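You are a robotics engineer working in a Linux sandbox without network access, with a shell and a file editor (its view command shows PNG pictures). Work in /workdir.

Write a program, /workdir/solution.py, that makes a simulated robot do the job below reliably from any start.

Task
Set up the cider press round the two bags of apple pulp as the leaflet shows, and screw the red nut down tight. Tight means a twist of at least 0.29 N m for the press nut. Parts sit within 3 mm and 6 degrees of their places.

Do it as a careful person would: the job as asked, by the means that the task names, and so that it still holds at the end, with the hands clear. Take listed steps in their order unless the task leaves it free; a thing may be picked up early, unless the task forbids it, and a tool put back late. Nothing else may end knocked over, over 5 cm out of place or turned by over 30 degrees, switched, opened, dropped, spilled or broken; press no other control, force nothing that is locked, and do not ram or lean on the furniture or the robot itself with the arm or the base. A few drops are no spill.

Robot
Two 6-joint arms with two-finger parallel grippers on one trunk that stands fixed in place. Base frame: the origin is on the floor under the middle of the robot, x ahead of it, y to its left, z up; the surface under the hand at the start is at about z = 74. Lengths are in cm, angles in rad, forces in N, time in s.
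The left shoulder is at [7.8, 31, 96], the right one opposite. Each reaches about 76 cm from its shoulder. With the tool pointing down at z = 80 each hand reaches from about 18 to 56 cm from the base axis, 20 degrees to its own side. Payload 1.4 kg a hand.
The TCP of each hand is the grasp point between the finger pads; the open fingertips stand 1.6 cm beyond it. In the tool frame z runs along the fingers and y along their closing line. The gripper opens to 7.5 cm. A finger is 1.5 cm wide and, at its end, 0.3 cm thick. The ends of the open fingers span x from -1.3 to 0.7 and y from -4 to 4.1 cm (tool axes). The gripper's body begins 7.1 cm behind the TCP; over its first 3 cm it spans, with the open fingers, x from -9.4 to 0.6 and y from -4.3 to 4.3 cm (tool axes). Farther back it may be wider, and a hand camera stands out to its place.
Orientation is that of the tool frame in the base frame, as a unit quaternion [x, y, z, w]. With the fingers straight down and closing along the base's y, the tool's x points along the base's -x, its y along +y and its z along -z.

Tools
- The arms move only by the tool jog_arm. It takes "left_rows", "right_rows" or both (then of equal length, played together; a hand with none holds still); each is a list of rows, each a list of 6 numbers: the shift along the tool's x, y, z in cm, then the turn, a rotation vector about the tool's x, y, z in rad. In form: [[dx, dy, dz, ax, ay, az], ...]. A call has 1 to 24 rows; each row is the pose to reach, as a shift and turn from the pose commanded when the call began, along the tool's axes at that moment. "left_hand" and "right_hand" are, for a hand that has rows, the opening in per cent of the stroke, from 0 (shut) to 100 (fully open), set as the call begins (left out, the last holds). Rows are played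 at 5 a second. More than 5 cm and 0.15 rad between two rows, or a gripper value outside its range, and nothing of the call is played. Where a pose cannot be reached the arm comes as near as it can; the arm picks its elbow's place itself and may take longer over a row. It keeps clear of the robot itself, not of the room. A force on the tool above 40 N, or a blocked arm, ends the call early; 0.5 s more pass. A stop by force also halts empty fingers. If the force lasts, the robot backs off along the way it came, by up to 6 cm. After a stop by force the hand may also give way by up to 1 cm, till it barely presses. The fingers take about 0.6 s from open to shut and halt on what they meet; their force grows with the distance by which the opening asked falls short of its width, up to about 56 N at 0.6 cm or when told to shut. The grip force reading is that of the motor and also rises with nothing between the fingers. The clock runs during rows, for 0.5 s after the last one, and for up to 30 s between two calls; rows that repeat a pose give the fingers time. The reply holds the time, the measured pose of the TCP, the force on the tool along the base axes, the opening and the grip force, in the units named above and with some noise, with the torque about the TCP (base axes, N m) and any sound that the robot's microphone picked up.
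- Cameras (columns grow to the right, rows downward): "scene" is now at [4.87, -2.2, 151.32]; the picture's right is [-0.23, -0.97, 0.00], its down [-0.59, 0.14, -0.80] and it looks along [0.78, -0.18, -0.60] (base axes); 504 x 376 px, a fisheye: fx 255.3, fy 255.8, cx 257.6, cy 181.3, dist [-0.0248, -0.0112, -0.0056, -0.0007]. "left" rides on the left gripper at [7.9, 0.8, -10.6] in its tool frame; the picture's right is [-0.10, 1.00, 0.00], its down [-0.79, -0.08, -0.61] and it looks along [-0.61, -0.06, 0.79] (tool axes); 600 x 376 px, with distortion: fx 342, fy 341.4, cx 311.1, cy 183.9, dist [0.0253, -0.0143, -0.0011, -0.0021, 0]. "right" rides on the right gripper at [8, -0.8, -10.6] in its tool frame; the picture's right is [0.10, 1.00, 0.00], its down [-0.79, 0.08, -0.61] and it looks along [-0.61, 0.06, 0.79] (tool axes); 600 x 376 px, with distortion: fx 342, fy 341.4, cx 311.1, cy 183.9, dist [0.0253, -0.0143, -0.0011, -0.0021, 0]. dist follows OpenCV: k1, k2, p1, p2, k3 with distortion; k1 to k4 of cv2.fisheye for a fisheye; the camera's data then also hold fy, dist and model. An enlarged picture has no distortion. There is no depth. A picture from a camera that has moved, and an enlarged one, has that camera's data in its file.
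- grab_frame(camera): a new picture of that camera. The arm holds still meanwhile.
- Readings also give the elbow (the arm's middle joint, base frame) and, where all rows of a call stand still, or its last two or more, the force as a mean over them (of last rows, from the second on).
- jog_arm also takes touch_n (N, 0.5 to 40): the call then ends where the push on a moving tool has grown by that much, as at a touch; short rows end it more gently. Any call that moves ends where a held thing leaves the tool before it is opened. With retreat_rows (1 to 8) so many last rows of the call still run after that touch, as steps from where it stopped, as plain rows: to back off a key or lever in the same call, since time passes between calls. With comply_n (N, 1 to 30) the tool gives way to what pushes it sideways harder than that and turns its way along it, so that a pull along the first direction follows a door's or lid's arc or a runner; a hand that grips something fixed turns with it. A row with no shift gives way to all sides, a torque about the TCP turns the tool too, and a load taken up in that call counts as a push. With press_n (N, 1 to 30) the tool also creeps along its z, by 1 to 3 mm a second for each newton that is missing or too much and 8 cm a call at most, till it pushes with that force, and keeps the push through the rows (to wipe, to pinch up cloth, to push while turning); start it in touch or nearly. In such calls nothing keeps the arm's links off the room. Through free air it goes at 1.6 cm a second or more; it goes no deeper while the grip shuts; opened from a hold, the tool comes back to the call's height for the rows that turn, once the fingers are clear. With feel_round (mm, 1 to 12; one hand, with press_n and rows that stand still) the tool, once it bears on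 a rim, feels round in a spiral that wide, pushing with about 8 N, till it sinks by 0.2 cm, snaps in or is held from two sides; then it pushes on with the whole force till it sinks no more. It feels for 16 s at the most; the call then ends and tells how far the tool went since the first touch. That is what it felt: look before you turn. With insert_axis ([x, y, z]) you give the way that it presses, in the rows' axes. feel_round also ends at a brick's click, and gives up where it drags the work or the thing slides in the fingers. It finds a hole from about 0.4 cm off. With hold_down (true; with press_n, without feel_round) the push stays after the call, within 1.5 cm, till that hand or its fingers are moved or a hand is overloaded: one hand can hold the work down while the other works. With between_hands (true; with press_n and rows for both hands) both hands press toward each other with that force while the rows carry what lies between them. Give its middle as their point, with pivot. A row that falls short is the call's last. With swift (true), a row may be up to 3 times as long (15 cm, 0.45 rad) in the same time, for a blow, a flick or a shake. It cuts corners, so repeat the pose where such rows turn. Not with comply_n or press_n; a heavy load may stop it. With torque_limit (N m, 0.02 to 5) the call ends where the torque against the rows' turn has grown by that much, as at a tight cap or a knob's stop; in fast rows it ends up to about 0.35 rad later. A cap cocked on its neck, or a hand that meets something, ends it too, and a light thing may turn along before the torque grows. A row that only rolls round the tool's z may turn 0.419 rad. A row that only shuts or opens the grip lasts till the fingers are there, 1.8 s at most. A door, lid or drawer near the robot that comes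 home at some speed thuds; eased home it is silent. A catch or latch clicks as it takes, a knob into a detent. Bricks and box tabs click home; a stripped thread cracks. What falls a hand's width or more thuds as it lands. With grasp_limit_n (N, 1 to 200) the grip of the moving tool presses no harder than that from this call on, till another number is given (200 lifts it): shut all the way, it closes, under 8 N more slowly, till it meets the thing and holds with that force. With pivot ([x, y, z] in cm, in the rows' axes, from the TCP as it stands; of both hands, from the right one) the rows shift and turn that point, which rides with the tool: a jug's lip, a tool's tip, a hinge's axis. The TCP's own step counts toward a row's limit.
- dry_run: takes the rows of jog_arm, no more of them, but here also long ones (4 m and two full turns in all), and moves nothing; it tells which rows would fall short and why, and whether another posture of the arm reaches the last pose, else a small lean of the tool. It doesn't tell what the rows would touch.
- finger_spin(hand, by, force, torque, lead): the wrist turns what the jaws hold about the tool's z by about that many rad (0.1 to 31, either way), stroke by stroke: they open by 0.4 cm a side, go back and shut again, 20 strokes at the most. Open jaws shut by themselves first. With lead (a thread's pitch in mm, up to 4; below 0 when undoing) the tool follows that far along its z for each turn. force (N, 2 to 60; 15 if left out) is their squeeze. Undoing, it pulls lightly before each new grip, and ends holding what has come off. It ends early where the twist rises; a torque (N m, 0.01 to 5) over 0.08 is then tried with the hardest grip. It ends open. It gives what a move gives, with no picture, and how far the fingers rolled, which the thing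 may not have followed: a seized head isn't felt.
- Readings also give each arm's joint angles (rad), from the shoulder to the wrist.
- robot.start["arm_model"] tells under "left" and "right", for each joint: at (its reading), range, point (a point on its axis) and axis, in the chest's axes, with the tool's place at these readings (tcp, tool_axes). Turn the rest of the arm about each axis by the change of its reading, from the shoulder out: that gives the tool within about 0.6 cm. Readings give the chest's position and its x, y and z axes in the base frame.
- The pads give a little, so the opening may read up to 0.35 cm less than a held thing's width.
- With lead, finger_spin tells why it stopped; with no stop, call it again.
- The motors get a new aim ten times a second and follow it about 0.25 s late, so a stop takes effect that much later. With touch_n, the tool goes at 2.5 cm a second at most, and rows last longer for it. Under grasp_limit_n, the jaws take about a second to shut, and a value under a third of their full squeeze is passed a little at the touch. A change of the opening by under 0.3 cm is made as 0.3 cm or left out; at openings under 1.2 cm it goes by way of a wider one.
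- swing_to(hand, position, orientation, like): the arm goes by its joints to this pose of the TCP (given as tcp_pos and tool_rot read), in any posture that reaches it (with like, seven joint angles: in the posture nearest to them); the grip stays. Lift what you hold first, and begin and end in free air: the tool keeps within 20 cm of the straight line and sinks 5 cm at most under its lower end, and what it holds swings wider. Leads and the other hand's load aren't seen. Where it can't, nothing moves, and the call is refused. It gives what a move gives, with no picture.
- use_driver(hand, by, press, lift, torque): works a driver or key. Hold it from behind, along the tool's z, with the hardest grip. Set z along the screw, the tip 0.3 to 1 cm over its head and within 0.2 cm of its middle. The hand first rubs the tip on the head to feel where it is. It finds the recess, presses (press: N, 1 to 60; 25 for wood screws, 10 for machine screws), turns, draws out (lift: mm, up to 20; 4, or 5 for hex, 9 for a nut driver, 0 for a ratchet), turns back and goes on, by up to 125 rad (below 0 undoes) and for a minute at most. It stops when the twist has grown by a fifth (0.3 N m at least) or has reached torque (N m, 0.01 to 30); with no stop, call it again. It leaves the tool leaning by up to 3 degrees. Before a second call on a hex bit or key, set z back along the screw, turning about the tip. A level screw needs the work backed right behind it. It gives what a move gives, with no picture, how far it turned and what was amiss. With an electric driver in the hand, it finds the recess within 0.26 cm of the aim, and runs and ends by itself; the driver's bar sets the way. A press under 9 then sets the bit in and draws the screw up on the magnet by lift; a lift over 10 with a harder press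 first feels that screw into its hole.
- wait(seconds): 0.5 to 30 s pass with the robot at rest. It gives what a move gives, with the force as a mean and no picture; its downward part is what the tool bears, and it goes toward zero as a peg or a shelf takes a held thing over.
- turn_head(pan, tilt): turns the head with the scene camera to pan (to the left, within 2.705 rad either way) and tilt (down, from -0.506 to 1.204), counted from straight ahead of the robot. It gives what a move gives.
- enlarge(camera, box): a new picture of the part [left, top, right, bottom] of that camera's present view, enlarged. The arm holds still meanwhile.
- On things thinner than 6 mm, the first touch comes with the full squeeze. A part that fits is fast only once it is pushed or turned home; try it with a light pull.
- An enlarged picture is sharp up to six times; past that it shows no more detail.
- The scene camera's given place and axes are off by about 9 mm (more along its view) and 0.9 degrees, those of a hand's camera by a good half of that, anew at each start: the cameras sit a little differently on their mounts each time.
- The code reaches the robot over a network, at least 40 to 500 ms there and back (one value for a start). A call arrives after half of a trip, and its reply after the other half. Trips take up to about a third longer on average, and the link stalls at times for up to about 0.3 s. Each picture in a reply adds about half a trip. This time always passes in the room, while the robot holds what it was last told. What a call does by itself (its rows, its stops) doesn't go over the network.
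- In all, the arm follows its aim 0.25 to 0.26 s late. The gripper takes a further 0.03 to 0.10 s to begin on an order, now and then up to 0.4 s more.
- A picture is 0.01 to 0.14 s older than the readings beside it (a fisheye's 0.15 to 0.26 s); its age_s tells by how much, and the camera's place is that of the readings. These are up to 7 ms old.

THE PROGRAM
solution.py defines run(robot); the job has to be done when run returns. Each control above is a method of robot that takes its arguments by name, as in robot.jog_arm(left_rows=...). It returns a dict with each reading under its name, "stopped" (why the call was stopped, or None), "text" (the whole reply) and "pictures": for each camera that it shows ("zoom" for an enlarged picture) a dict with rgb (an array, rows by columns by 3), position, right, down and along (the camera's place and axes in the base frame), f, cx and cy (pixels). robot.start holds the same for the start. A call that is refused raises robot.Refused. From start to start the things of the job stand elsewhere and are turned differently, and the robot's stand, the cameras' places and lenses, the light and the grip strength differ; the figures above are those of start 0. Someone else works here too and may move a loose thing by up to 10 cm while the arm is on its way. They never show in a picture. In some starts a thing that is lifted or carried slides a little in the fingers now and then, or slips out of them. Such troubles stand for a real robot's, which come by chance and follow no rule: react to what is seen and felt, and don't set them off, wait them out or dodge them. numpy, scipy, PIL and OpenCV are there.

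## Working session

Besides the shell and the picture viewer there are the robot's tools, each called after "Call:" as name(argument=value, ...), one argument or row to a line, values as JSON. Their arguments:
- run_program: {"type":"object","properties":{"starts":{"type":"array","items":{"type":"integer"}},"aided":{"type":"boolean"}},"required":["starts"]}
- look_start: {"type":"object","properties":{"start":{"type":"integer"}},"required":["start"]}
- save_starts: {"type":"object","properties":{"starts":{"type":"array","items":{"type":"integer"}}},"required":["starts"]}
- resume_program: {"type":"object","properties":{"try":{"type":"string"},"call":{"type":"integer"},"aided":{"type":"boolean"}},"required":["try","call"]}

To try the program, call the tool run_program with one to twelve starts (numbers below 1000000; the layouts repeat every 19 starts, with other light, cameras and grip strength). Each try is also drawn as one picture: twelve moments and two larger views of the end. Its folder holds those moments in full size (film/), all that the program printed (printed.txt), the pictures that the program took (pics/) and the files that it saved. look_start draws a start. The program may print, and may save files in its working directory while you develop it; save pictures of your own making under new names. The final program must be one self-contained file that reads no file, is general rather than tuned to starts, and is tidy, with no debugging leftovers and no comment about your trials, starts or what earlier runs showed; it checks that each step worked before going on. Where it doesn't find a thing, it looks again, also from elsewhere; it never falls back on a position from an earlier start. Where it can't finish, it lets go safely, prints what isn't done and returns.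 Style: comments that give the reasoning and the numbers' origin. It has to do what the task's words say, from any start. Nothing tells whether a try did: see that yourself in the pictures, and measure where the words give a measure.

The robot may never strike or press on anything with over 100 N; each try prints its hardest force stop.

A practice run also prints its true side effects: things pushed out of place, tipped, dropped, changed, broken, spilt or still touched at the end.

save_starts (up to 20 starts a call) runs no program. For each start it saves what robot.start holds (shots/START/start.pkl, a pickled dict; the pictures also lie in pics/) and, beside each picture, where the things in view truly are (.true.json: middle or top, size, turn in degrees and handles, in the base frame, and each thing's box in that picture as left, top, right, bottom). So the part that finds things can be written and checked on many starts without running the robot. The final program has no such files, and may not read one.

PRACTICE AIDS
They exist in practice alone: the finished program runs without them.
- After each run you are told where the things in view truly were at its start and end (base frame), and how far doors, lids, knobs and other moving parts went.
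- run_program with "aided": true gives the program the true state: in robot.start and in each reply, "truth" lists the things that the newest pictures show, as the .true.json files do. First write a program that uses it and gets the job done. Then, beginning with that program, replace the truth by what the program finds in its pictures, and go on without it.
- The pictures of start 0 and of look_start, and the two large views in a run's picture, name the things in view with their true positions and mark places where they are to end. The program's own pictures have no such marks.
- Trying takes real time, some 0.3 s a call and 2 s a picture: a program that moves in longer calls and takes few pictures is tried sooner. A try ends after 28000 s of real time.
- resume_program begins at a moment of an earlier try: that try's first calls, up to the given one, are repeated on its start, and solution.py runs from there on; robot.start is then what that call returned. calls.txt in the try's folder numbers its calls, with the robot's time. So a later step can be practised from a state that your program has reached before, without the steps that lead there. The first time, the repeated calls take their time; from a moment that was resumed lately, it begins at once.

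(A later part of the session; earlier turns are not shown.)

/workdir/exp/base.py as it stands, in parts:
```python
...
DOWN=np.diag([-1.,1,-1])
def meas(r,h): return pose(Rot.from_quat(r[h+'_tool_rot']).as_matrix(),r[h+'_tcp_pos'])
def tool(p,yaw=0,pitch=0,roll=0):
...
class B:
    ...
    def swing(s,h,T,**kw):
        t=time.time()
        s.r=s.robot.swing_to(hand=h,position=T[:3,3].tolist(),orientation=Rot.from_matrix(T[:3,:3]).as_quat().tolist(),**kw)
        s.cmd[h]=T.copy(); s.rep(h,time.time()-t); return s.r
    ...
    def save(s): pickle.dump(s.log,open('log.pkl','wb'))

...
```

View /workdir/pics/m.png

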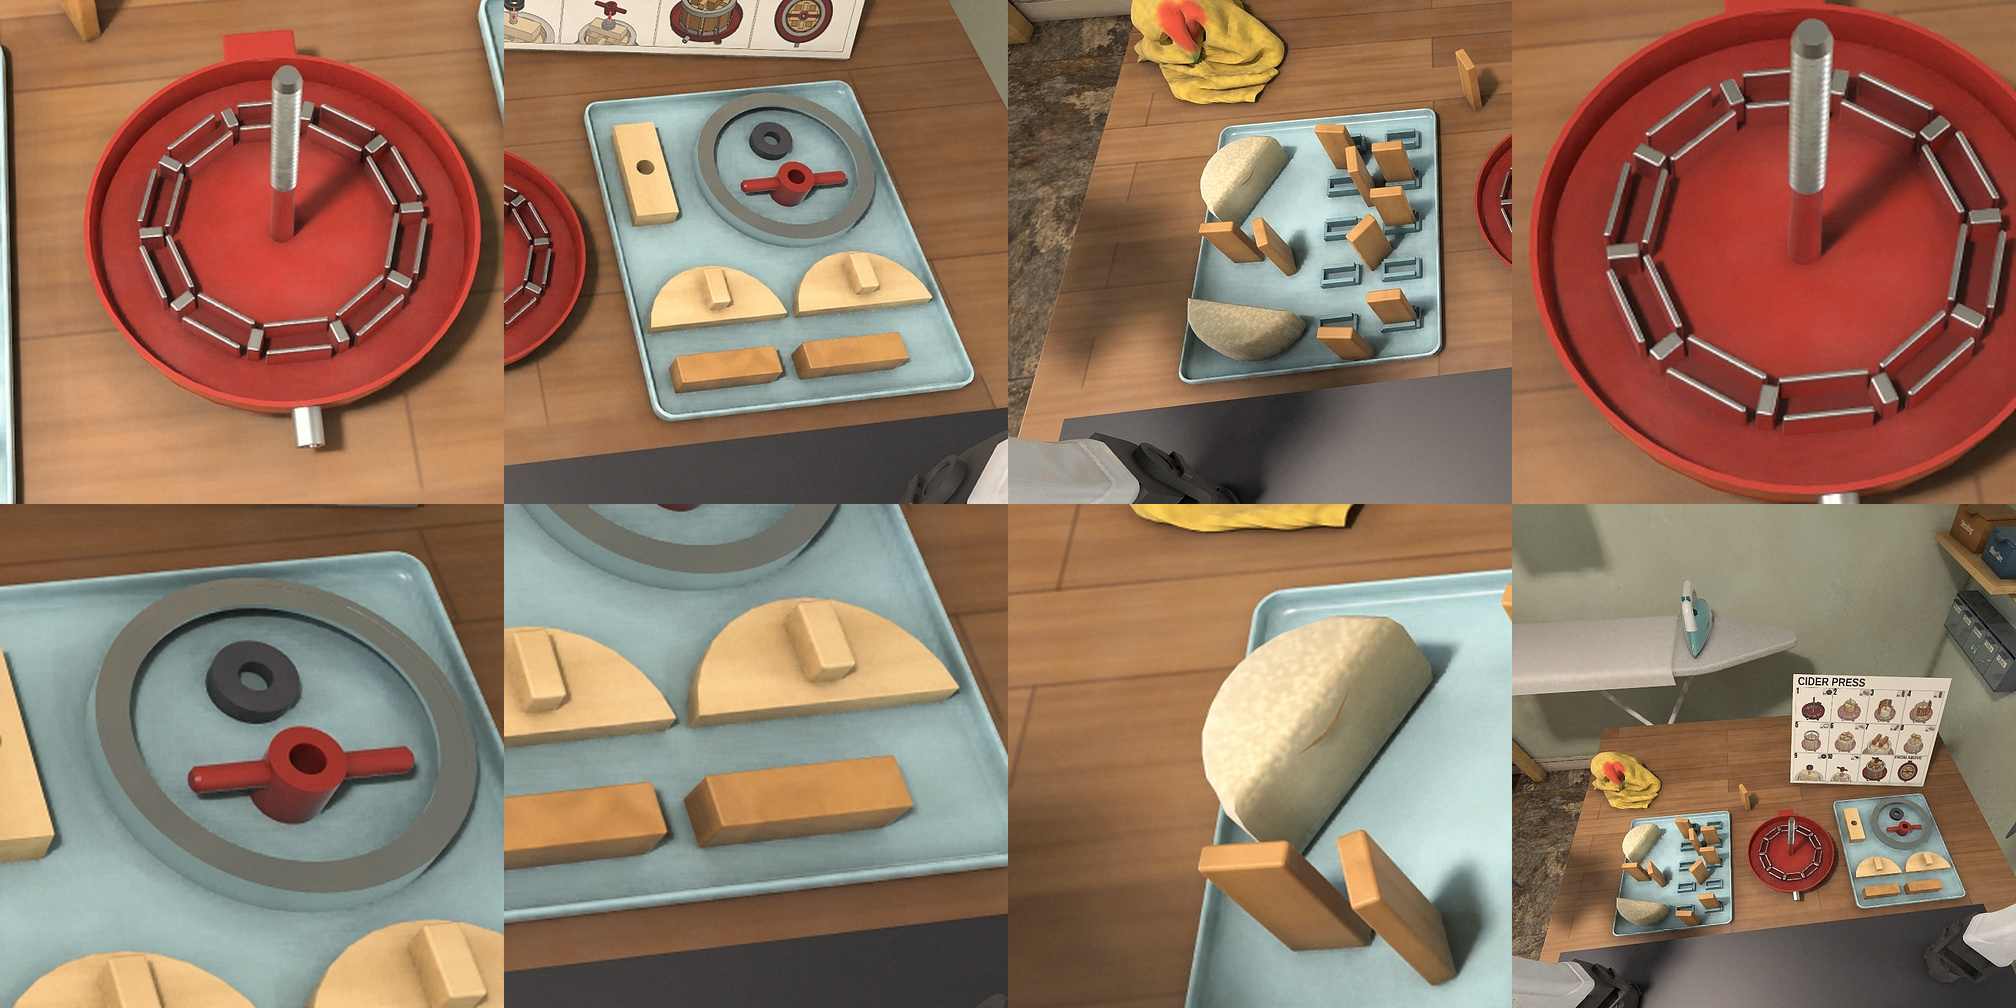

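View /workdir/pics/m2.png

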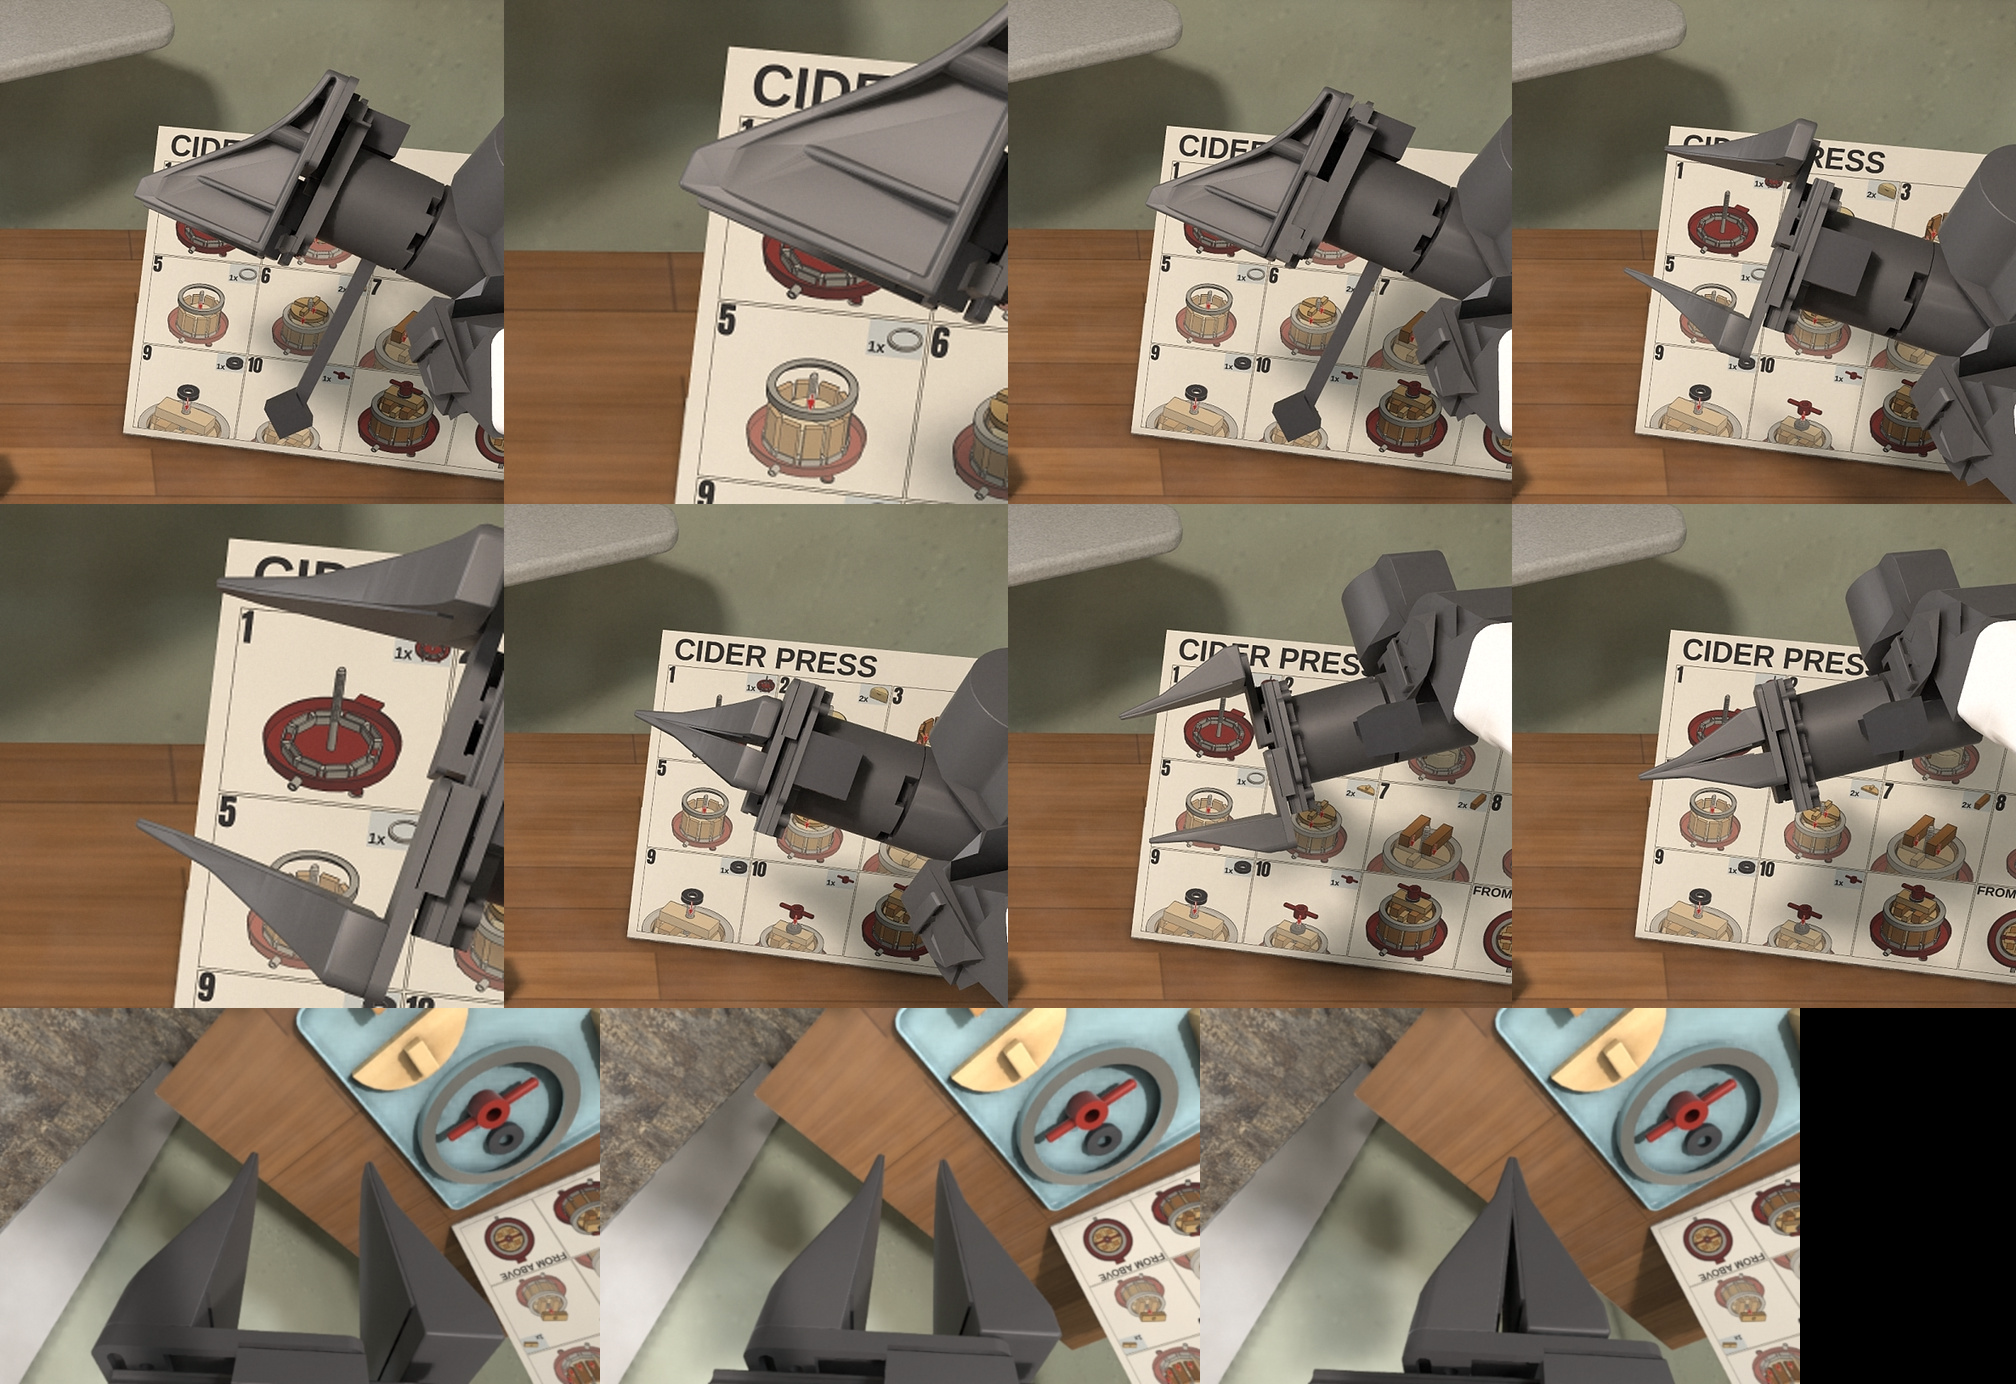

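```bash
cd /workdir; cat > src/a_geom.py <<'E'
import itertools

import cv2
import numpy as np
from scipy.spatial import ConvexHull
from scipy.spatial.transform import Rotation

# --------------------------------------------------------------------------
# Poses: 4 x 4 matrices, lengths in cm
# --------------------------------------------------------------------------

EX, EY, EZ = np.eye(3)
rad = np.radians


def unit(v):
    v = np.asarray(v, float)
    return v / np.maximum(np.linalg.norm(v, axis=-1, keepdims=True), 1e-12)


def dot(a, b):
    return (a * b).sum(-1)


def rot(vector):
    return Rotation.from_rotvec(vector).as_matrix()


def rot_vector(R):
    return Rotation.from_matrix(R).as_rotvec()


def pose(R=np.eye(3), p=(0, 0, 0)):
    """One pose, or a stack of them if R or p is a stack."""
    R, p = np.asarray(R, float), np.asarray(p, float)
    T = np.zeros(np.broadcast_shapes(R.shape[:-2], p.shape[:-1]) + (4, 4))
    T[..., :3, :3], T[..., :3, 3], T[..., 3, 3] = R, p, 1
    return T


def shift(x=0.0, y=0.0, z=0.0):
    return pose(p=(x, y, z))


def flat(x=0.0, y=0.0, z=0.0, yaw=0.0):
    return pose(rot(yaw * EZ), (x, y, z))


def inv(T):
    R = np.swapaxes(T[..., :3, :3], -1, -2)
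    return pose(R, -(R @ T[..., :3, 3:])[..., 0])


def apply(T, points):
    return points @ np.swapaxes(T[..., :3, :3], -1, -2) + T[..., None, :3, 3]


def to_row(T):
    """A pose as shift and rotation vector, the form of a jog_arm row."""
    return np.concatenate([T[..., :3, 3], rot_vector(T[..., :3, :3])], -1)


def from_row(row):
    row = np.asarray(row, float)
    return pose(rot(row[..., 3:]), row[..., :3])


def between(A, B, fractions):
    """Poses on the straight way from A to B."""
    return A @ from_row(np.multiply.outer(fractions, to_row(inv(A) @ B)))


def gap(A, B):
    """Distance (cm) and angle (rad) between two poses."""
    row = to_row(inv(A) @ B)
    return np.linalg.norm(row[..., :3], axis=-1), np.linalg.norm(row[..., 3:], axis=-1)


def yaw_of(T):
    return np.arctan2(T[1, 0], T[0, 0])


def tilt_of(T):
    return np.arccos(np.clip(T[2, 2], -1, 1))


def wrap(angle):
    return (angle + np.pi) % (2 * np.pi) - np.pi


# --------------------------------------------------------------------------
# Shapes: solids for sight lines and clearance, edges for matching pictures
# --------------------------------------------------------------------------

class Solid:
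    """Planes (normal . x <= offset), cut by a cylinder and bored by another, both about local z."""

    def __init__(self, normals, offsets, frame, outer=None, bore=None):
        self.normals, self.offsets = np.array(normals, float), np.array(offsets, float)
        self.to_local, self.outer, self.bore = inv(frame), outer, bore

    def distance(self, points):
        """Signed distance; exact for boxes and cylinders, whose faces meet at right angles."""
        p = points @ self.to_local[:3, :3].T + self.to_local[:3, 3]
        d = self.normals @ p.T - self.offsets[:, None]
        if self.outer or self.bore:
            r = np.hypot(p[:, 0], p[:, 1])
            d = np.vstack([d] + [r - self.outer] * bool(self.outer) if self.outer else [d])
            d = np.vstack([d, self.bore - r]) if self.bore else d
        return np.sqrt((np.maximum(d, 0) ** 2).sum(0)) + np.minimum(d.max(0), 0)

    def entry(self, eye, rays):
        """The multiple of each ray at which it first meets the solid (inf: never)."""
        o = self.to_local[:3, :3] @ eye + self.to_local[:3, 3]
        v = rays @ self.to_local[:3, :3].T
        speed = self.normals @ v.T + 1e-12
        t = (self.offsets - self.normals @ o)[:, None] / speed
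        near = np.where(speed < 0, t, 0).max(0).clip(0)
        far = np.where(speed > 0, t, np.inf).min(0)

        def cylinder(radius):
            a, b = v[:, 0] ** 2 + v[:, 1] ** 2 + 1e-12, v[:, :2] @ o[:2]
            root = np.sqrt(np.maximum(b * b - a * (o[:2] @ o[:2] - radius ** 2), 0))
            return (-b - root) / a, (-b + root) / a

        if self.outer:
            first, last = cylinder(self.outer)
            near, far = np.maximum(near, first), np.minimum(far, last)
        if self.bore:
            first, last = cylinder(self.bore)
            near = np.where((near >= first) & (near < last), last, near)
        return np.where(near < far, near, np.inf)


class Shape:
    """A rigid thing, built up from boxes, cylinders and hulls.

    An edge sample holds a point, the edge's direction, the normals of the two faces
    that meet there, the radius to which it is rounded, and whether it shows as a
    crease too or only as an outline. A rounded edge's point lies on the rounding's
    axis, so that the side of a cylinder is just an edge with a large radius.
    """

    def __init__(self, spacing=0.3):
        self.spacing = spacing
        self.solids, self.samples, self.surface = [], [], []

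    def _edge(self, frame, points, along, face_a, face_b, radius, crease):
        R, ones = frame[:3, :3], np.ones((len(points), 1))
        self.samples.append(np.hstack(
            [apply(frame, points)] + [ones * v @ R.T for v in (along, face_a, face_b)]
            + [ones * radius, ones * crease]))

    def _steps(self, length):
        n = max(2, int(length / self.spacing + 0.613))
        return (np.arange(n)[:, None] + 0.5) / n

    def line(self, a, b, face_a, face_b, radius=0.0, crease=True, frame=np.eye(4)):
        a, b = np.array(a, float), np.array(b, float)
        points = a + (b - a) * self._steps(np.linalg.norm(b - a))
        self._edge(frame, points, unit(b - a), face_a, face_b, radius, crease)

    def arc(self, r, z, up, out=1, span=(0, 2 * np.pi), radius=0.0, crease=True, frame=np.eye(4)):
        """The rim between a flat face (up = +-1) and a round one (out = -1 for a bore)."""
        a = span[0] + (span[1] - span[0]) * self._steps(r * (span[1] - span[0]))
        radial = np.cos(a) * EX + np.sin(a) * EY
        points = radial * (r - out * radius) + (z - up * radius) * EZ
        self._edge(frame, points, np.cross(EZ, radial), up * EZ, out * radial, radius, crease)

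    def sides(self, r, z0, z1, span=(0, 2 * np.pi), frame=np.eye(4)):
        """The outline of a cylinder's wall, in four sectors."""
        a = np.linspace(*span, 5)[:, None] + 1e-3
        radial = np.cos(a) * EX + np.sin(a) * EY
        for n0, n1 in zip(radial, radial[1:]):
            self.line(z0 * EZ, z1 * EZ, n0, n1, r, False, frame)

    def box(self, low, high, radius=0.0, bore=None, frame=np.eye(4), edges="all"):
        low, high = np.array(low, float), np.array(high, float)
        self.solids.append(Solid(np.r_[np.eye(3), -np.eye(3)], np.r_[high, -low], frame, bore=bore))
        middle, half = (low + high) / 2, (high - low) / 2 - radius
        for k, si, sj in itertools.product(range(3), (-1, 1), (-1, 1)):
            along, ni, nj = np.eye(3)[k], si * np.eye(3)[k - 1], sj * np.eye(3)[k - 2]
            if edges == "all" or (edges == "top" and (ni + nj)[2] > 0):
                point = middle + (ni + nj) * half
                self.line(point - along * half, point + along * half, ni, nj, radius, True, frame)
        if bore:
            self.arc(bore, high[2], 1, -1, frame=frame)
            self.arc(bore, low[2], -1, -1, frame=frame)
        return self

    def cylinder(self, r, z0, z1, bore=None, radius=0.0, frame=np.eye(4), rims=(-1, 1)):
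        self.solids.append(Solid([EZ, -EZ], [z1, -z0], frame, r, bore))
        for up in rims:
            self.arc(r, z1 if up > 0 else z0, up, radius=radius, frame=frame)
            if bore:
                self.arc(bore, z1 if up > 0 else z0, up, -1, frame=frame)
        if rims:
            self.sides(r, z0 + radius, z1 - radius, frame=frame)
        return self

    def segment(self, r, chord, z0, z1, radius=0.0, crease=True, frame=np.eye(4)):
        """The part of a cylinder beyond the plane y = chord."""
        self.solids.append(Solid([EZ, -EZ, -EY], [z1, -z0, -chord], frame, r))
        y = chord + radius
        a = np.arcsin(y / (r - radius))
        x = (r - radius) * np.cos(a)
        for up, z in ((-1, z0), (1, z1)):
            self.arc(r, z, up, span=(a, np.pi - a), radius=radius, crease=crease, frame=frame)
            z -= up * radius
            self.line((-x, y, z), (x, y, z), up * EZ, -EY, radius, crease, frame)
        for s in (-1, 1):
            self.line((s * x, y, z0 + radius), (s * x, y, z1 - radius), -EY,
                      s * np.cos(a) * EX + np.sin(a) * EY, radius, crease, frame)
        self.sides(r, z0 + radius, z1 - radius, (a, np.pi - a), frame)
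        return self

    def hull(self, corners):
        planes = np.unique(ConvexHull(corners).equations.round(4), axis=0)
        self.solids.append(Solid(planes[:, :3], -planes[:, 3], np.eye(4)))
        return self

    def finish(self, reach):
        """reach: the radius about the origin within which the whole shape lies."""
        self.reach = reach
        self.edges = np.vstack(self.samples) if self.samples else np.zeros((0, 14))
        return self

    def distance(self, points):
        return np.min([solid.distance(points) for solid in self.solids], axis=0)

    def entry(self, eye, rays):
        hit = np.full(len(rays), np.inf)
        near = np.linalg.norm(np.cross(unit(rays), eye), axis=1) < self.reach
        if near.any():
            hit[near] = np.min([solid.entry(eye, rays[near]) for solid in self.solids], axis=0)
        return hit


class Node:
    """A frame in the tree of things: its pose in its parent's frame, and perhaps a shape."""

    def __init__(self, T, parent=None, shape=None, kind=None):
        self.T, self.parent, self.shape, self.kind = T, parent, shape, kind

    @property
    def world(self):
        return self.T if self.parent is None else self.parent.world @ self.T

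    def place(self, T):
        self.T = T if self.parent is None else inv(self.parent.world) @ T

    def hang_on(self, parent):
        T, self.parent = self.world, parent
        self.place(T)

    def rides_on(self, other):
        return self is other or (self.parent is not None and self.parent.rides_on(other))
E
cat > src/b_view.py <<'E'


# --------------------------------------------------------------------------
# Pictures, and fitting shapes to the edges in them
# --------------------------------------------------------------------------

DIRECTIONS = 12     # edge directions told apart in the coarse search, 15 degrees each


def camera_pose(picture):
    axes = np.array([picture["right"], picture["down"], picture["along"]]).T
    return pose(Rotation.from_matrix(axes).as_matrix(), picture["position"])


def sample(image, uv):
    """Bilinear values of an image at pixel places of any shape."""
    places = uv.reshape(-1, 2).astype(np.float32)
    padded = np.resize(places, (len(places) // 1000 + 1, 1000, 2))   # remap limits each side's length
    values = cv2.remap(image, padded, None, cv2.INTER_LINEAR, borderMode=cv2.BORDER_REPLICATE)
    return values.reshape((-1,) + image.shape[2:])[:len(places)].reshape(uv.shape[:-1] + image.shape[2:])


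class View:
    """A picture freed of distortion, with its edges, taken by the camera at a node."""

    def __init__(self, picture, camera):
        self.camera = camera
        self.f = np.array([picture["f"], picture.get("fy", picture["f"])])
        self.centre = np.array([picture["cx"], picture["cy"]])
        rgb = picture["rgb"]
        if picture.get("model") == "radial":
            K = np.array([[self.f[0], 0, self.centre[0]], [0, self.f[1], self.centre[1]], [0, 0, 1]])
            maps = cv2.initUndistortRectifyMap(K, np.array(picture["dist"]), None, K,
                                               rgb.shape[1::-1], cv2.CV_32FC1)
            rgb = cv2.remap(rgb, *maps, cv2.INTER_CUBIC, borderMode=cv2.BORDER_REPLICATE)
        self.centre = self.centre - PIXEL_MIDDLE
        self.rgb, self.size = rgb, np.array(rgb.shape[1::-1])
        self.smooth = cv2.GaussianBlur(rgb.astype(np.float32), (0, 0), 0.9)
        self._find_edges()

    def _find_edges(self):
        # The root of the brightness evens out edges in light and in shadow. Colour
        # differences count double: they tell things apart, where shadows change only brightness.
        r, g, b = np.moveaxis(np.sqrt(self.smooth + 10), 2, 0)
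        channels = np.dstack([(r + g + b) / 3, (r - b), (r + b) / 2 - g])
        self.dx = cv2.Scharr(channels, cv2.CV_32F, 1, 0) / 32
        self.dy = cv2.Scharr(channels, cv2.CV_32F, 0, 1) / 32
        xx, yy, xy = dot(self.dx, self.dx), dot(self.dy, self.dy), dot(self.dx, self.dy)
        xx, yy, xy = (cv2.GaussianBlur(m, (0, 0), 0.7) for m in (xx, yy, xy))
        strength = np.sqrt(np.hypot(xx - yy, 2 * xy))
        angle = np.arctan2(2 * xy, xx - yy) / 2
        # Most of a picture is plain, so its lower quartile of gradients measures the grain.
        self.floor = max(0.05, 3.0 * float(np.percentile(strength, 25)))
        grid = np.dstack(np.meshgrid(*(np.arange(n, dtype=np.float32) for n in self.size)))
        step = np.dstack([np.cos(angle), np.sin(angle)])
        ridge = strength > self.floor
        for side in (-1, 1):
            ridge &= strength >= cv2.remap(strength, grid + side * step, None, cv2.INTER_LINEAR)
        self.ridge, self.angle, self._distances = ridge, angle, None

    @property
    def distances(self):
        """For each edge direction, every pixel's distance to the nearest such edge."""
        if self._distances is None:
            maps = []
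            for k in range(DIRECTIONS):
                alike = np.cos(2 * (self.angle - k * np.pi / DIRECTIONS)) > np.cos(2 * rad(17))
                maps.append(cv2.distanceTransform((~(self.ridge & alike)).astype(np.uint8), cv2.DIST_L2, 3))
            self._distances = np.array(maps)
        return self._distances

    def edge_distance(self, uv, normals):
        k = np.rint(np.arctan2(normals[..., 1], normals[..., 0]) * DIRECTIONS / np.pi).astype(int)
        u = np.rint(uv[..., 0]).astype(int).clip(0, self.size[0] - 1)
        v = np.rint(uv[..., 1]).astype(int).clip(0, self.size[1] - 1)
        return self.distances[k % DIRECTIONS, v, u]

    def project(self, points):
        p = apply(inv(self.camera.world), points)
        return p[..., :2] / np.maximum(p[..., 2:], 1e-3) * self.f + self.centre

    def rays(self, uv):
        xy = (uv - self.centre) / self.f
        return np.concatenate([xy, np.ones_like(xy[..., :1])], -1) @ self.camera.world[:3, :3].T

    def on_level(self, uv, z):
        """Where the sight lines through these pixels meet the level z."""
        eye, rays = self.camera.world[:3, 3], self.rays(uv)
        return eye + rays * ((z - eye[2]) / rays[..., 2:])

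    def inside(self, uv, margin=3):
        return ((uv > margin) & (uv < self.size - 1 - margin)).all(-1)

    def first_hit(self, rays, bodies):
        """For each ray, how far it gets, and which of the bodies stops it (-1: none)."""
        eye = self.camera.world[:3, 3]
        hits = [np.full(len(rays), 1e9)]
        for body in bodies:
            local = inv(body.world)
            hits.append(body.shape.entry(local[:3, :3] @ eye + local[:3, 3], rays @ local[:3, :3].T))
        return np.min(hits, axis=0), np.argmin(hits, axis=0) - 1


class Outline:
    """The edge samples of one body that show in one view."""

    def __init__(self, view, body, blockers):
        self.view, self.body = view, body
        self.index = np.arange(len(body.shape.edges))
        keep = self.update() & view.inside(self.uv)
        if keep.any():
            # Tested 0.5 mm outside the surface, so that no edge hides behind its own faces.
            rays = (self.points + 0.05 * self.outward - view.camera.world[:3, 3])[keep]
            reach, _ = view.first_hit(rays, blockers)
            keep[keep] = reach > 1 - 0.1 / np.linalg.norm(rays, axis=1)
        self.index = self.index[keep]
        self.update()

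    def update(self):
        """Projects the samples anew; returns which of them face the camera."""
        view, T, E = self.view, self.body.world, self.body.shape.edges[self.index]
        camera = view.camera.world
        axis = apply(T, E[:, :3])
        along, face_a, face_b = (E[:, k:k + 3] @ T[:3, :3].T for k in (3, 6, 9))
        sight = unit(axis - camera[:3, 3])
        radius = E[:, 12:13]
        lean = radius[:, 0] / np.linalg.norm(axis - camera[:3, 3], axis=1)
        front_a, front_b = dot(face_a, sight) < -lean, dot(face_b, sight) < -lean
        self.silhouette = front_a != front_b
        middle, across = unit(face_a + face_b), np.cross(along, sight)
        side = unit(across) * np.sign(dot(across, middle))[:, None]
        self.outward = np.where(self.silhouette[:, None], side, middle)
        self.points = axis + radius * self.outward
        p = apply(inv(camera), self.points)
        depth = np.maximum(p[:, 2:], 1e-3)
        self.uv = p[:, :2] / depth * view.f + view.centre
        # slope: pixels moved for each cm that a point moves in the world
        self.slope = (camera[:3, :2].T - (p[:, :2] / depth)[..., None] * camera[:3, 2]) \
            * (view.f / depth)[..., None]
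        tangent = unit(dot(self.slope, along[:, None]))
        self.normals = tangent[:, ::-1] * [1, -1]
        self.normals *= np.where(dot(self.normals, dot(self.slope, side[:, None])) < 0, -1, 1)[:, None]
        seen = self.silhouette | (front_a & front_b & (E[:, 13] > 0))
        return seen & (p[:, 2] > 2) & (np.linalg.norm(across, axis=1) > 0.25)

    def motion(self, node):
        """Pixels that each sample moves for a small shift and turn of a node, in its own axes."""
        sign = int(self.body.rides_on(node)) - int(self.view.camera.rides_on(node))
        T = node.world
        lever = np.cross((self.points - T[:3, 3])[:, None], self.slope)
        return sign * np.concatenate([self.slope @ T[:3, :3], lever @ T[:3, :3]], -1)

    def match(self, window):
        """The offset (px) along each normal to the best edge within about `window`, and its weight."""
        view = self.view
        steps = np.arange(-np.ceil(2 * window + 1), np.ceil(2 * window + 1) + 0.1, 0.5)
        uv = self.uv[:, None] + self.normals[:, None] * steps[:, None]
        dx, dy = sample(view.dx, uv), sample(view.dy, uv)
        nx, ny = self.normals[:, 0, None, None], self.normals[:, 1, None, None]
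        across = np.linalg.norm(dx * nx + dy * ny, axis=-1)
        along = np.linalg.norm(dx * ny - dy * nx, axis=-1)
        before, here, after = across[:, :-2], across[:, 1:-1], across[:, 2:]
        peak = (here >= before) & (here > after) & (here > view.floor) & (along[:, 1:-1] < 0.6 * here)
        merit = peak * here / (here + 3 * view.floor) * np.exp(-0.5 * (steps[1:-1] / window) ** 2)
        rows, best = np.arange(len(uv)), merit.argmax(1)
        a, b, c = before[rows, best], here[rows, best], after[rows, best]
        offset = steps[1:-1][best] + 0.25 * ((a - c) / np.minimum(a - 2 * b + c, -1e-9)).clip(-1, 1)
        return offset, peak[rows, best] * b / (b + view.floor)

    def found(self, within=1.5):
        """Which samples have an edge of the picture right on them."""
        if not len(self.index):
            return np.zeros(0, bool)
        offset, weight = self.match(within)
        return (weight > 0) & (np.abs(offset) < within)


def spread(shift_cm, turn_deg):
    """A prior: how far a node may be off, along and about its own axes (one sigma)."""
    return np.diag(np.r_[np.ones(3) * shift_cm, rad(np.ones(3) * turn_deg)])


def search(outlines, node, prior, seed=0):
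    """Moves a node to where its outlines best lie on edges, anywhere within the prior.

    Random poses are scored, the best kept and varied, with ever less slack.
    """
    outlines = [o for o in outlines if len(o.index)]
    total = sum(len(o.index) for o in outlines)
    if total < 8:
        return
    rng = np.random.default_rng(seed)
    thin = max(1, round(total / 250))
    motions = [(o.motion(node)[::thin] @ prior).astype(np.float32) for o in outlines]
    pixels = np.sqrt(np.mean(np.concatenate(motions) ** 2) * 2 * prior.shape[1])
    best, scale = np.zeros((1, prior.shape[1])), 1.2
    while True:
        slack = max(1.2, 0.22 * scale * pixels)
        tried = best[rng.integers(len(best), size=1500)] + scale * rng.normal(size=(1500, prior.shape[1]))
        tried = np.r_[best, tried].astype(np.float32)
        score = np.zeros(len(tried))
        for o, motion in zip(outlines, motions):
            uv = o.uv[::thin].astype(np.float32) + np.tensordot(tried, motion, (1, 2))
            score += (1 / (1 + (o.view.edge_distance(uv, o.normals[::thin]) / slack) ** 2)).sum(1)
        score = score * thin / total - 0.004 * (tried ** 2).sum(1)
        best = tried[np.argsort(-score)[:40]]
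        if scale * pixels < 1.5:
            break
        scale *= 0.62
    node.T = node.T @ from_row(prior @ best[0])
    for o in outlines:
        o.update()


def refine(outlines, priors, means=None, windows=(3.0, 2.0, 1.5, 1.2, 1.0)):
    """Least-squares fit of several nodes at once; returns each node's remaining covariance.

    priors maps a node to its spread, means to the pose about which that spread holds.
    """
    outlines = [o for o in outlines if len(o.index)]
    nodes = list(priors)
    ends = np.cumsum([priors[n].shape[1] for n in nodes])
    state = np.concatenate([np.linalg.pinv(priors[n]) @ to_row(inv((means or {}).get(n, n.T)) @ n.T)
                            for n in nodes])
    for window in windows:
        information, pull = np.eye(len(state)), -state
        for o in outlines:
            offset, weight = o.match(window)
            # Neighbouring samples share their errors, so each counts as if good to 1.5 px only.
            weight = weight / (1 + (offset / (0.7 * window)) ** 2) ** 2 / 1.5 ** 2
            J = np.hstack([dot(np.swapaxes(o.motion(n) @ priors[n], 1, 2), o.normals[:, None])
                           for n in nodes])
            information += J.T @ (J * weight[:, None])
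            pull += J.T @ (offset * weight)
        step = np.linalg.solve(information, pull)
        state = state + step
        for node, part in zip(nodes, np.split(step, ends[:-1])):
            node.T = node.T @ from_row(priors[node] @ part)
        for o in outlines:
            o.update()
    covariance = np.linalg.inv(information)
    return {n: priors[n] @ covariance[b - priors[n].shape[1]:b, b - priors[n].shape[1]:b] @ priors[n].T
            for n, b in zip(nodes, ends)}


def agreement(outlines):
    """The share of the samples that lie on an edge, and how many samples there are."""
    found = np.concatenate([o.found() for o in outlines] + [np.zeros(0, bool)])
    return (found.mean() if len(found) else 0.0), len(found)
E
cat > dev.py <<'E'
import pickle, time, glob, sys, json
from PIL import Image
PIXEL_MIDDLE=0.0
def load(f):
    L=pickle.load(open(f,'rb'))
    for e in L:
        if 'pic' in e and e['pic']['rgb'].ndim<3: e['pic']['rgb']=cv2.imdecode(e['pic']['rgb'],1)
    return L
def draw(view,outlines,s=2,crop=None):
    im=cv2.resize(view.rgb,None,fx=s,fy=s,interpolation=cv2.INTER_CUBIC)
    for o in outlines:
        if o.view is not view or not len(o.index): continue
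        for uv,n,f in zip(o.uv,o.normals,o.found()):
            p=(uv+0.5)*s-0.5; t=np.array([n[1],-n[0]])*1.2
            cv2.line(im,tuple(np.int32((p-t)*16)),tuple(np.int32((p+t)*16)),(0,255,0) if f else (0,0,255),1,cv2.LINE_AA,4)
    return im
def tile(ims,cols,out='pics/m.png'):
    w=max(i.shape[1] for i in ims);h=max(i.shape[0] for i in ims); rows=(len(ims)+cols-1)//cols
    W=np.zeros((h*rows,w*cols,3),np.uint8)
    for k,i in enumerate(ims): W[(k//cols)*h:(k//cols)*h+i.shape[0],(k%cols)*w:(k%cols)*w+i.shape[1]]=i
    Image.fromarray(W).save(out)
def truth(n):
    seen={}
    for c in ('scene','left','right'):
        for t in json.load(open(f'shots/{n%19}/pics/000_{c}.true.json'))['things']: seen[(t['name'],tuple(t['centre']))]=t
    return list(seen.values())
np.set_printoptions(precision=3,suppress=True,linewidth=170)
E
cat > exp/panfit.py <<'E'
for f in ('src/a_geom.py','src/b_view.py','dev.py'): exec(open(f).read())
D=dict(rim=4.8,rin=10.9,floor=2.8,wt=4.1,wi=6.4,wo=8.0,ww=0.2,wli=1.6,wlo=1.65,d0=6.9,d1=8.2,dw=0.3,dt=4.1,sr=0.7,stop=0.5,sch=0.4,tabw=2.2,taby=13.2,tabz=4.7,spz=3.4,spr=0.8,spy=12.8,rimb=2.4)
def pan(D):
    s=Shape(0.4); g=type('G',(),D)
    s.cylinder(11.2,g.rimb,g.rim,bore=g.rin,rims=(1,)); s.arc(11.2,g.rimb,-1)
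    s.cylinder(11.0,g.rimb,g.floor,rims=())
    for k in range(10):
        F=flat(yaw=rad(36*k))
        s.box((-g.wli,g.wi-g.ww/2,g.floor),(g.wli,g.wi+g.ww/2,g.wt),frame=F,edges='top')
        s.box((-g.wlo,g.wo-g.ww/2,g.floor),(g.wlo,g.wo+g.ww/2,g.wt),frame=F,edges='top')
        s.box((-g.dw,g.d0,g.floor),(g.dw,g.d1,g.dt),frame=flat(yaw=rad(36*k+18)),edges='top')
    s.cylinder(g.sr,g.floor,19.7-g.sch,rims=(-1,)); s.cylinder(g.stop,19.7-g.sch,19.7,rims=(1,))
    s.box((-g.tabw,11.1,g.tabz-0.4),(g.tabw,g.taby,g.tabz),edges='top')
    s.cylinder(g.spr,11.2,g.spy,frame=pose(rot(np.pi/2*EX),(0,0,g.spz)),rims=(1,))
    return s.finish(21)
if __name__=='__main__':
    L=load('runs/007_start4/log.pkl')
    P=Node(flat(37,-4.5,74,-np.pi/2),shape=pan(D)); ims=[]
    for i in (1,13):
        p=L[i]['pic']; cam=Node(camera_pose(p)); t=time.time(); v=View(p,cam); t1=time.time()
        for pr in (spread(1,[3,3,3]),spread(0.3,0.7)):
            o=[Outline(v,P,[P])]; search(o,cam,pr)
        o=[Outline(v,P,[P])]; refine(o,{cam:spread(1,3)})
        print(t1-t,time.time()-t1,v.floor,agreement(o),to_row(inv(camera_pose(p))@cam.T))
        ims.append(draw(v,o,2))
    tile(ims,2)
E
python3 exp/panfit.py
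```

```text
0.05042839050292969 0.19115257263183594 0.1029418297111988 (np.float64(0.6418338108882522), 1047) [-1.555  0.323  0.471 -0.015  0.001 -0.011]
0.03829503059387207 0.08908247947692871 0.11643634736537933 (np.float64(0.6406712734452122), 1013) [ 0.622 -0.944 -0.421 -0.     0.041 -0.004]
```

View /workdir/pics/m.png

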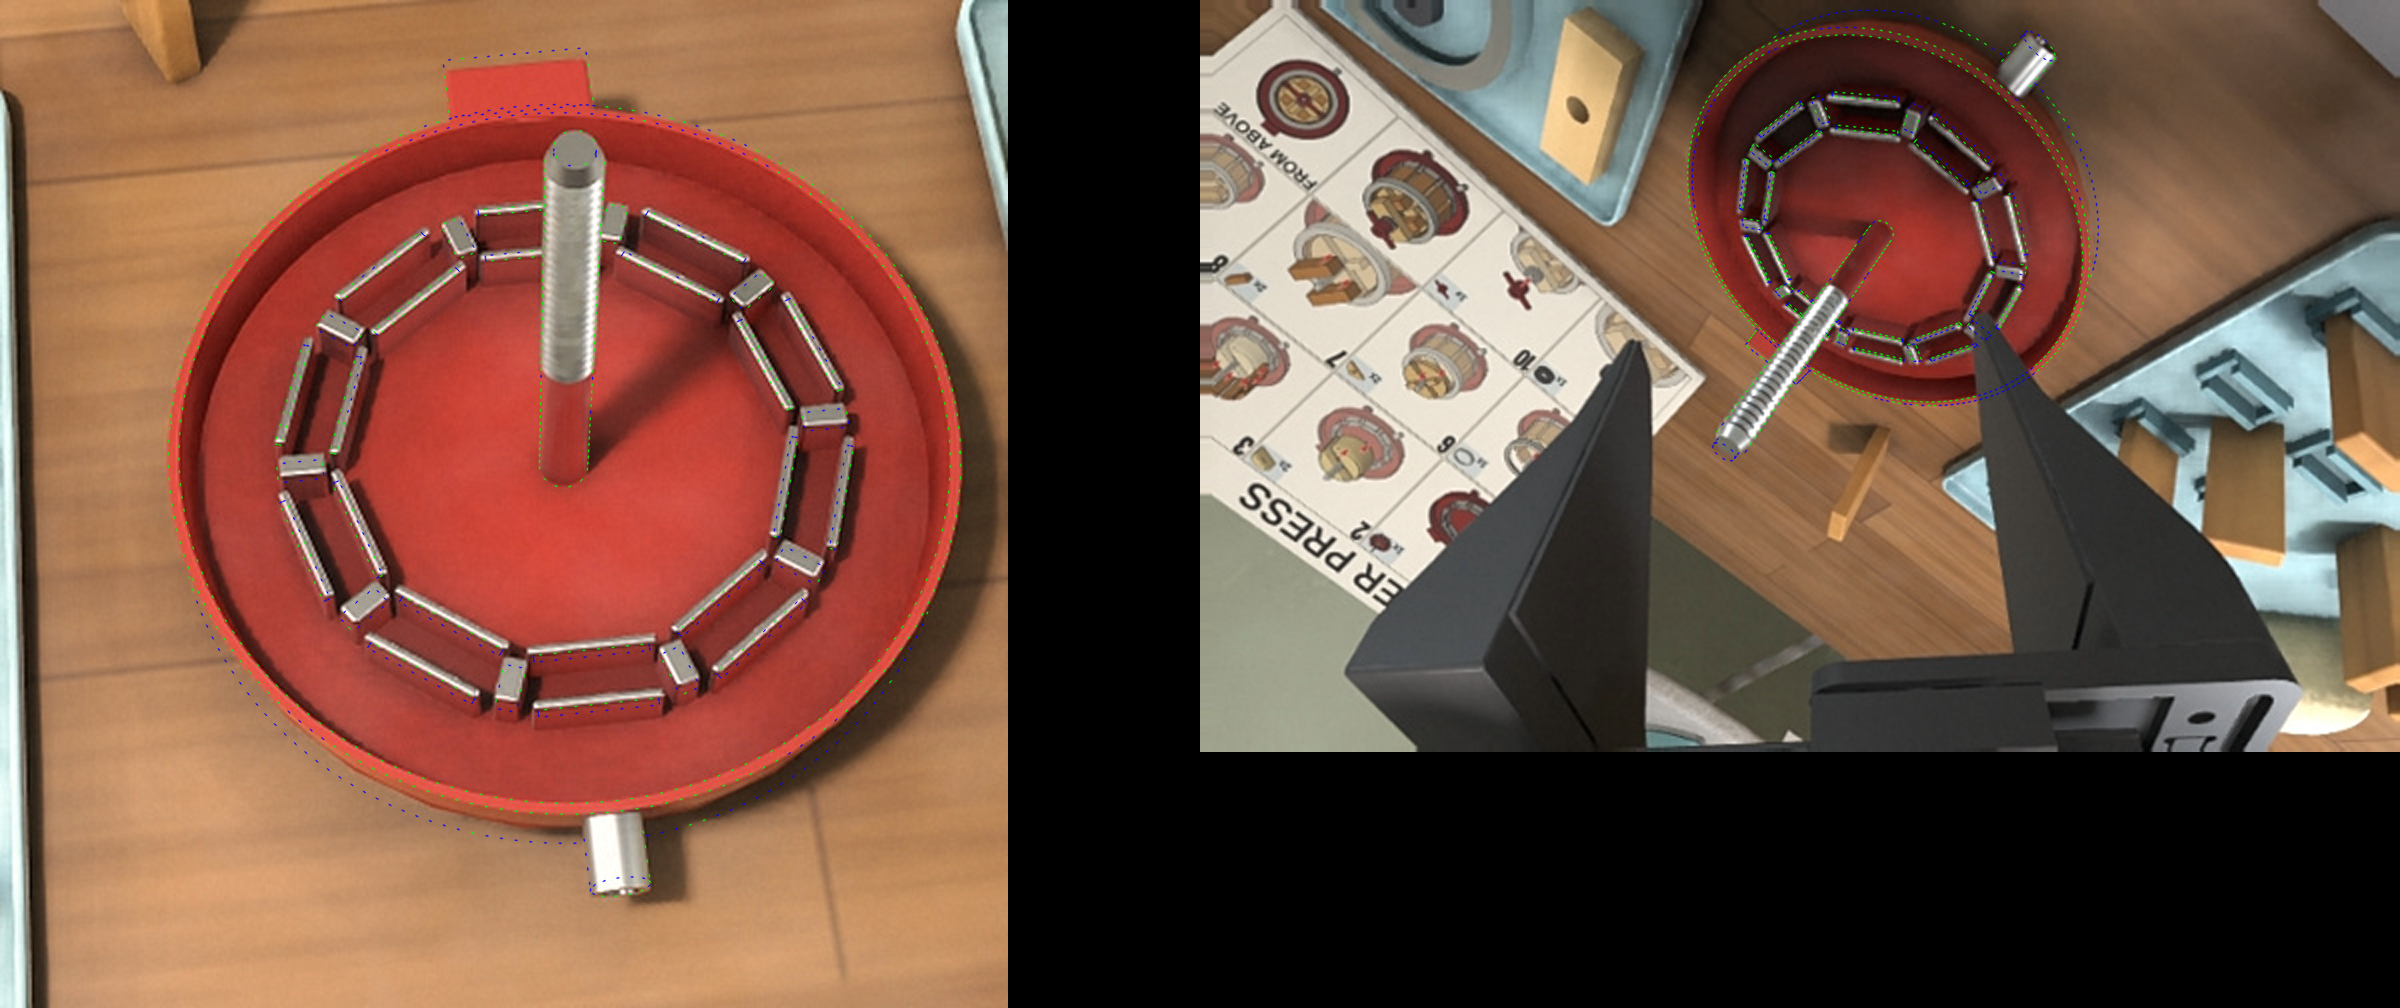

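```bash
cd /workdir; cat > /tmp/t.py <<'E'
for f in ('src/a_geom.py','src/b_view.py','dev.py'): exec(open(f).read())
L=load('runs/007_start4/log.pkl')
def meas(r,h): return pose(Rotation.from_quat(r[h+'_tool_rot']).as_matrix(),r[h+'_tcp_pos'])
def rect(e,ax,val,rng_a,rng_z,s,da=0,dz=0,ang=0):
    v=View(e['pic'],Node(camera_pose(e['pic']))); T=meas(e['read'],'right')
    A,Z=np.meshgrid(np.arange(*rng_a,1/s),np.arange(*rng_z,1/s))
    A,Z=A*np.cos(ang)-Z*np.sin(ang)+da,A*np.sin(ang)+Z*np.cos(ang)+dz
    P=np.dstack([A,0*A+val,Z]) if ax==0 else np.dstack([0*A+val,A,Z])
    im=sample(v.rgb,v.project(apply(T,P.reshape(-1,3))).reshape(*A.shape,2)).copy()
    for a in range(int(rng_a[0]),int(rng_a[1])):
        x=int((a-rng_a[0])*s); im[::3,x]=(0,255,255) if a else (255,0,0)
        if a%2==0: cv2.putText(im,str(a),(x,12),0,0.45,(255,255,0))
    for z in range(int(rng_z[0]),int(rng_z[1])):
        y=int((z-rng_z[0])*s); im[y,::3]=(0,255,255) if z else (255,0,0)
        if z%2==0: cv2.putText(im,str(z),(0,y+5),0,0.45,(255,255,0))
    return im
ims=[rect(L[-7],0,0,(-13,12),(-22,4),32),rect(L[-1],1,0.6,(-8,8),(-22,4),32),rect(L[-4],1,-4,(-8,8),(-22,4),32)]
Image.fromarray(np.hstack(ims)).save('pics/m.png')
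E
python3 /tmp/t.py
```

```text
(no output)
```

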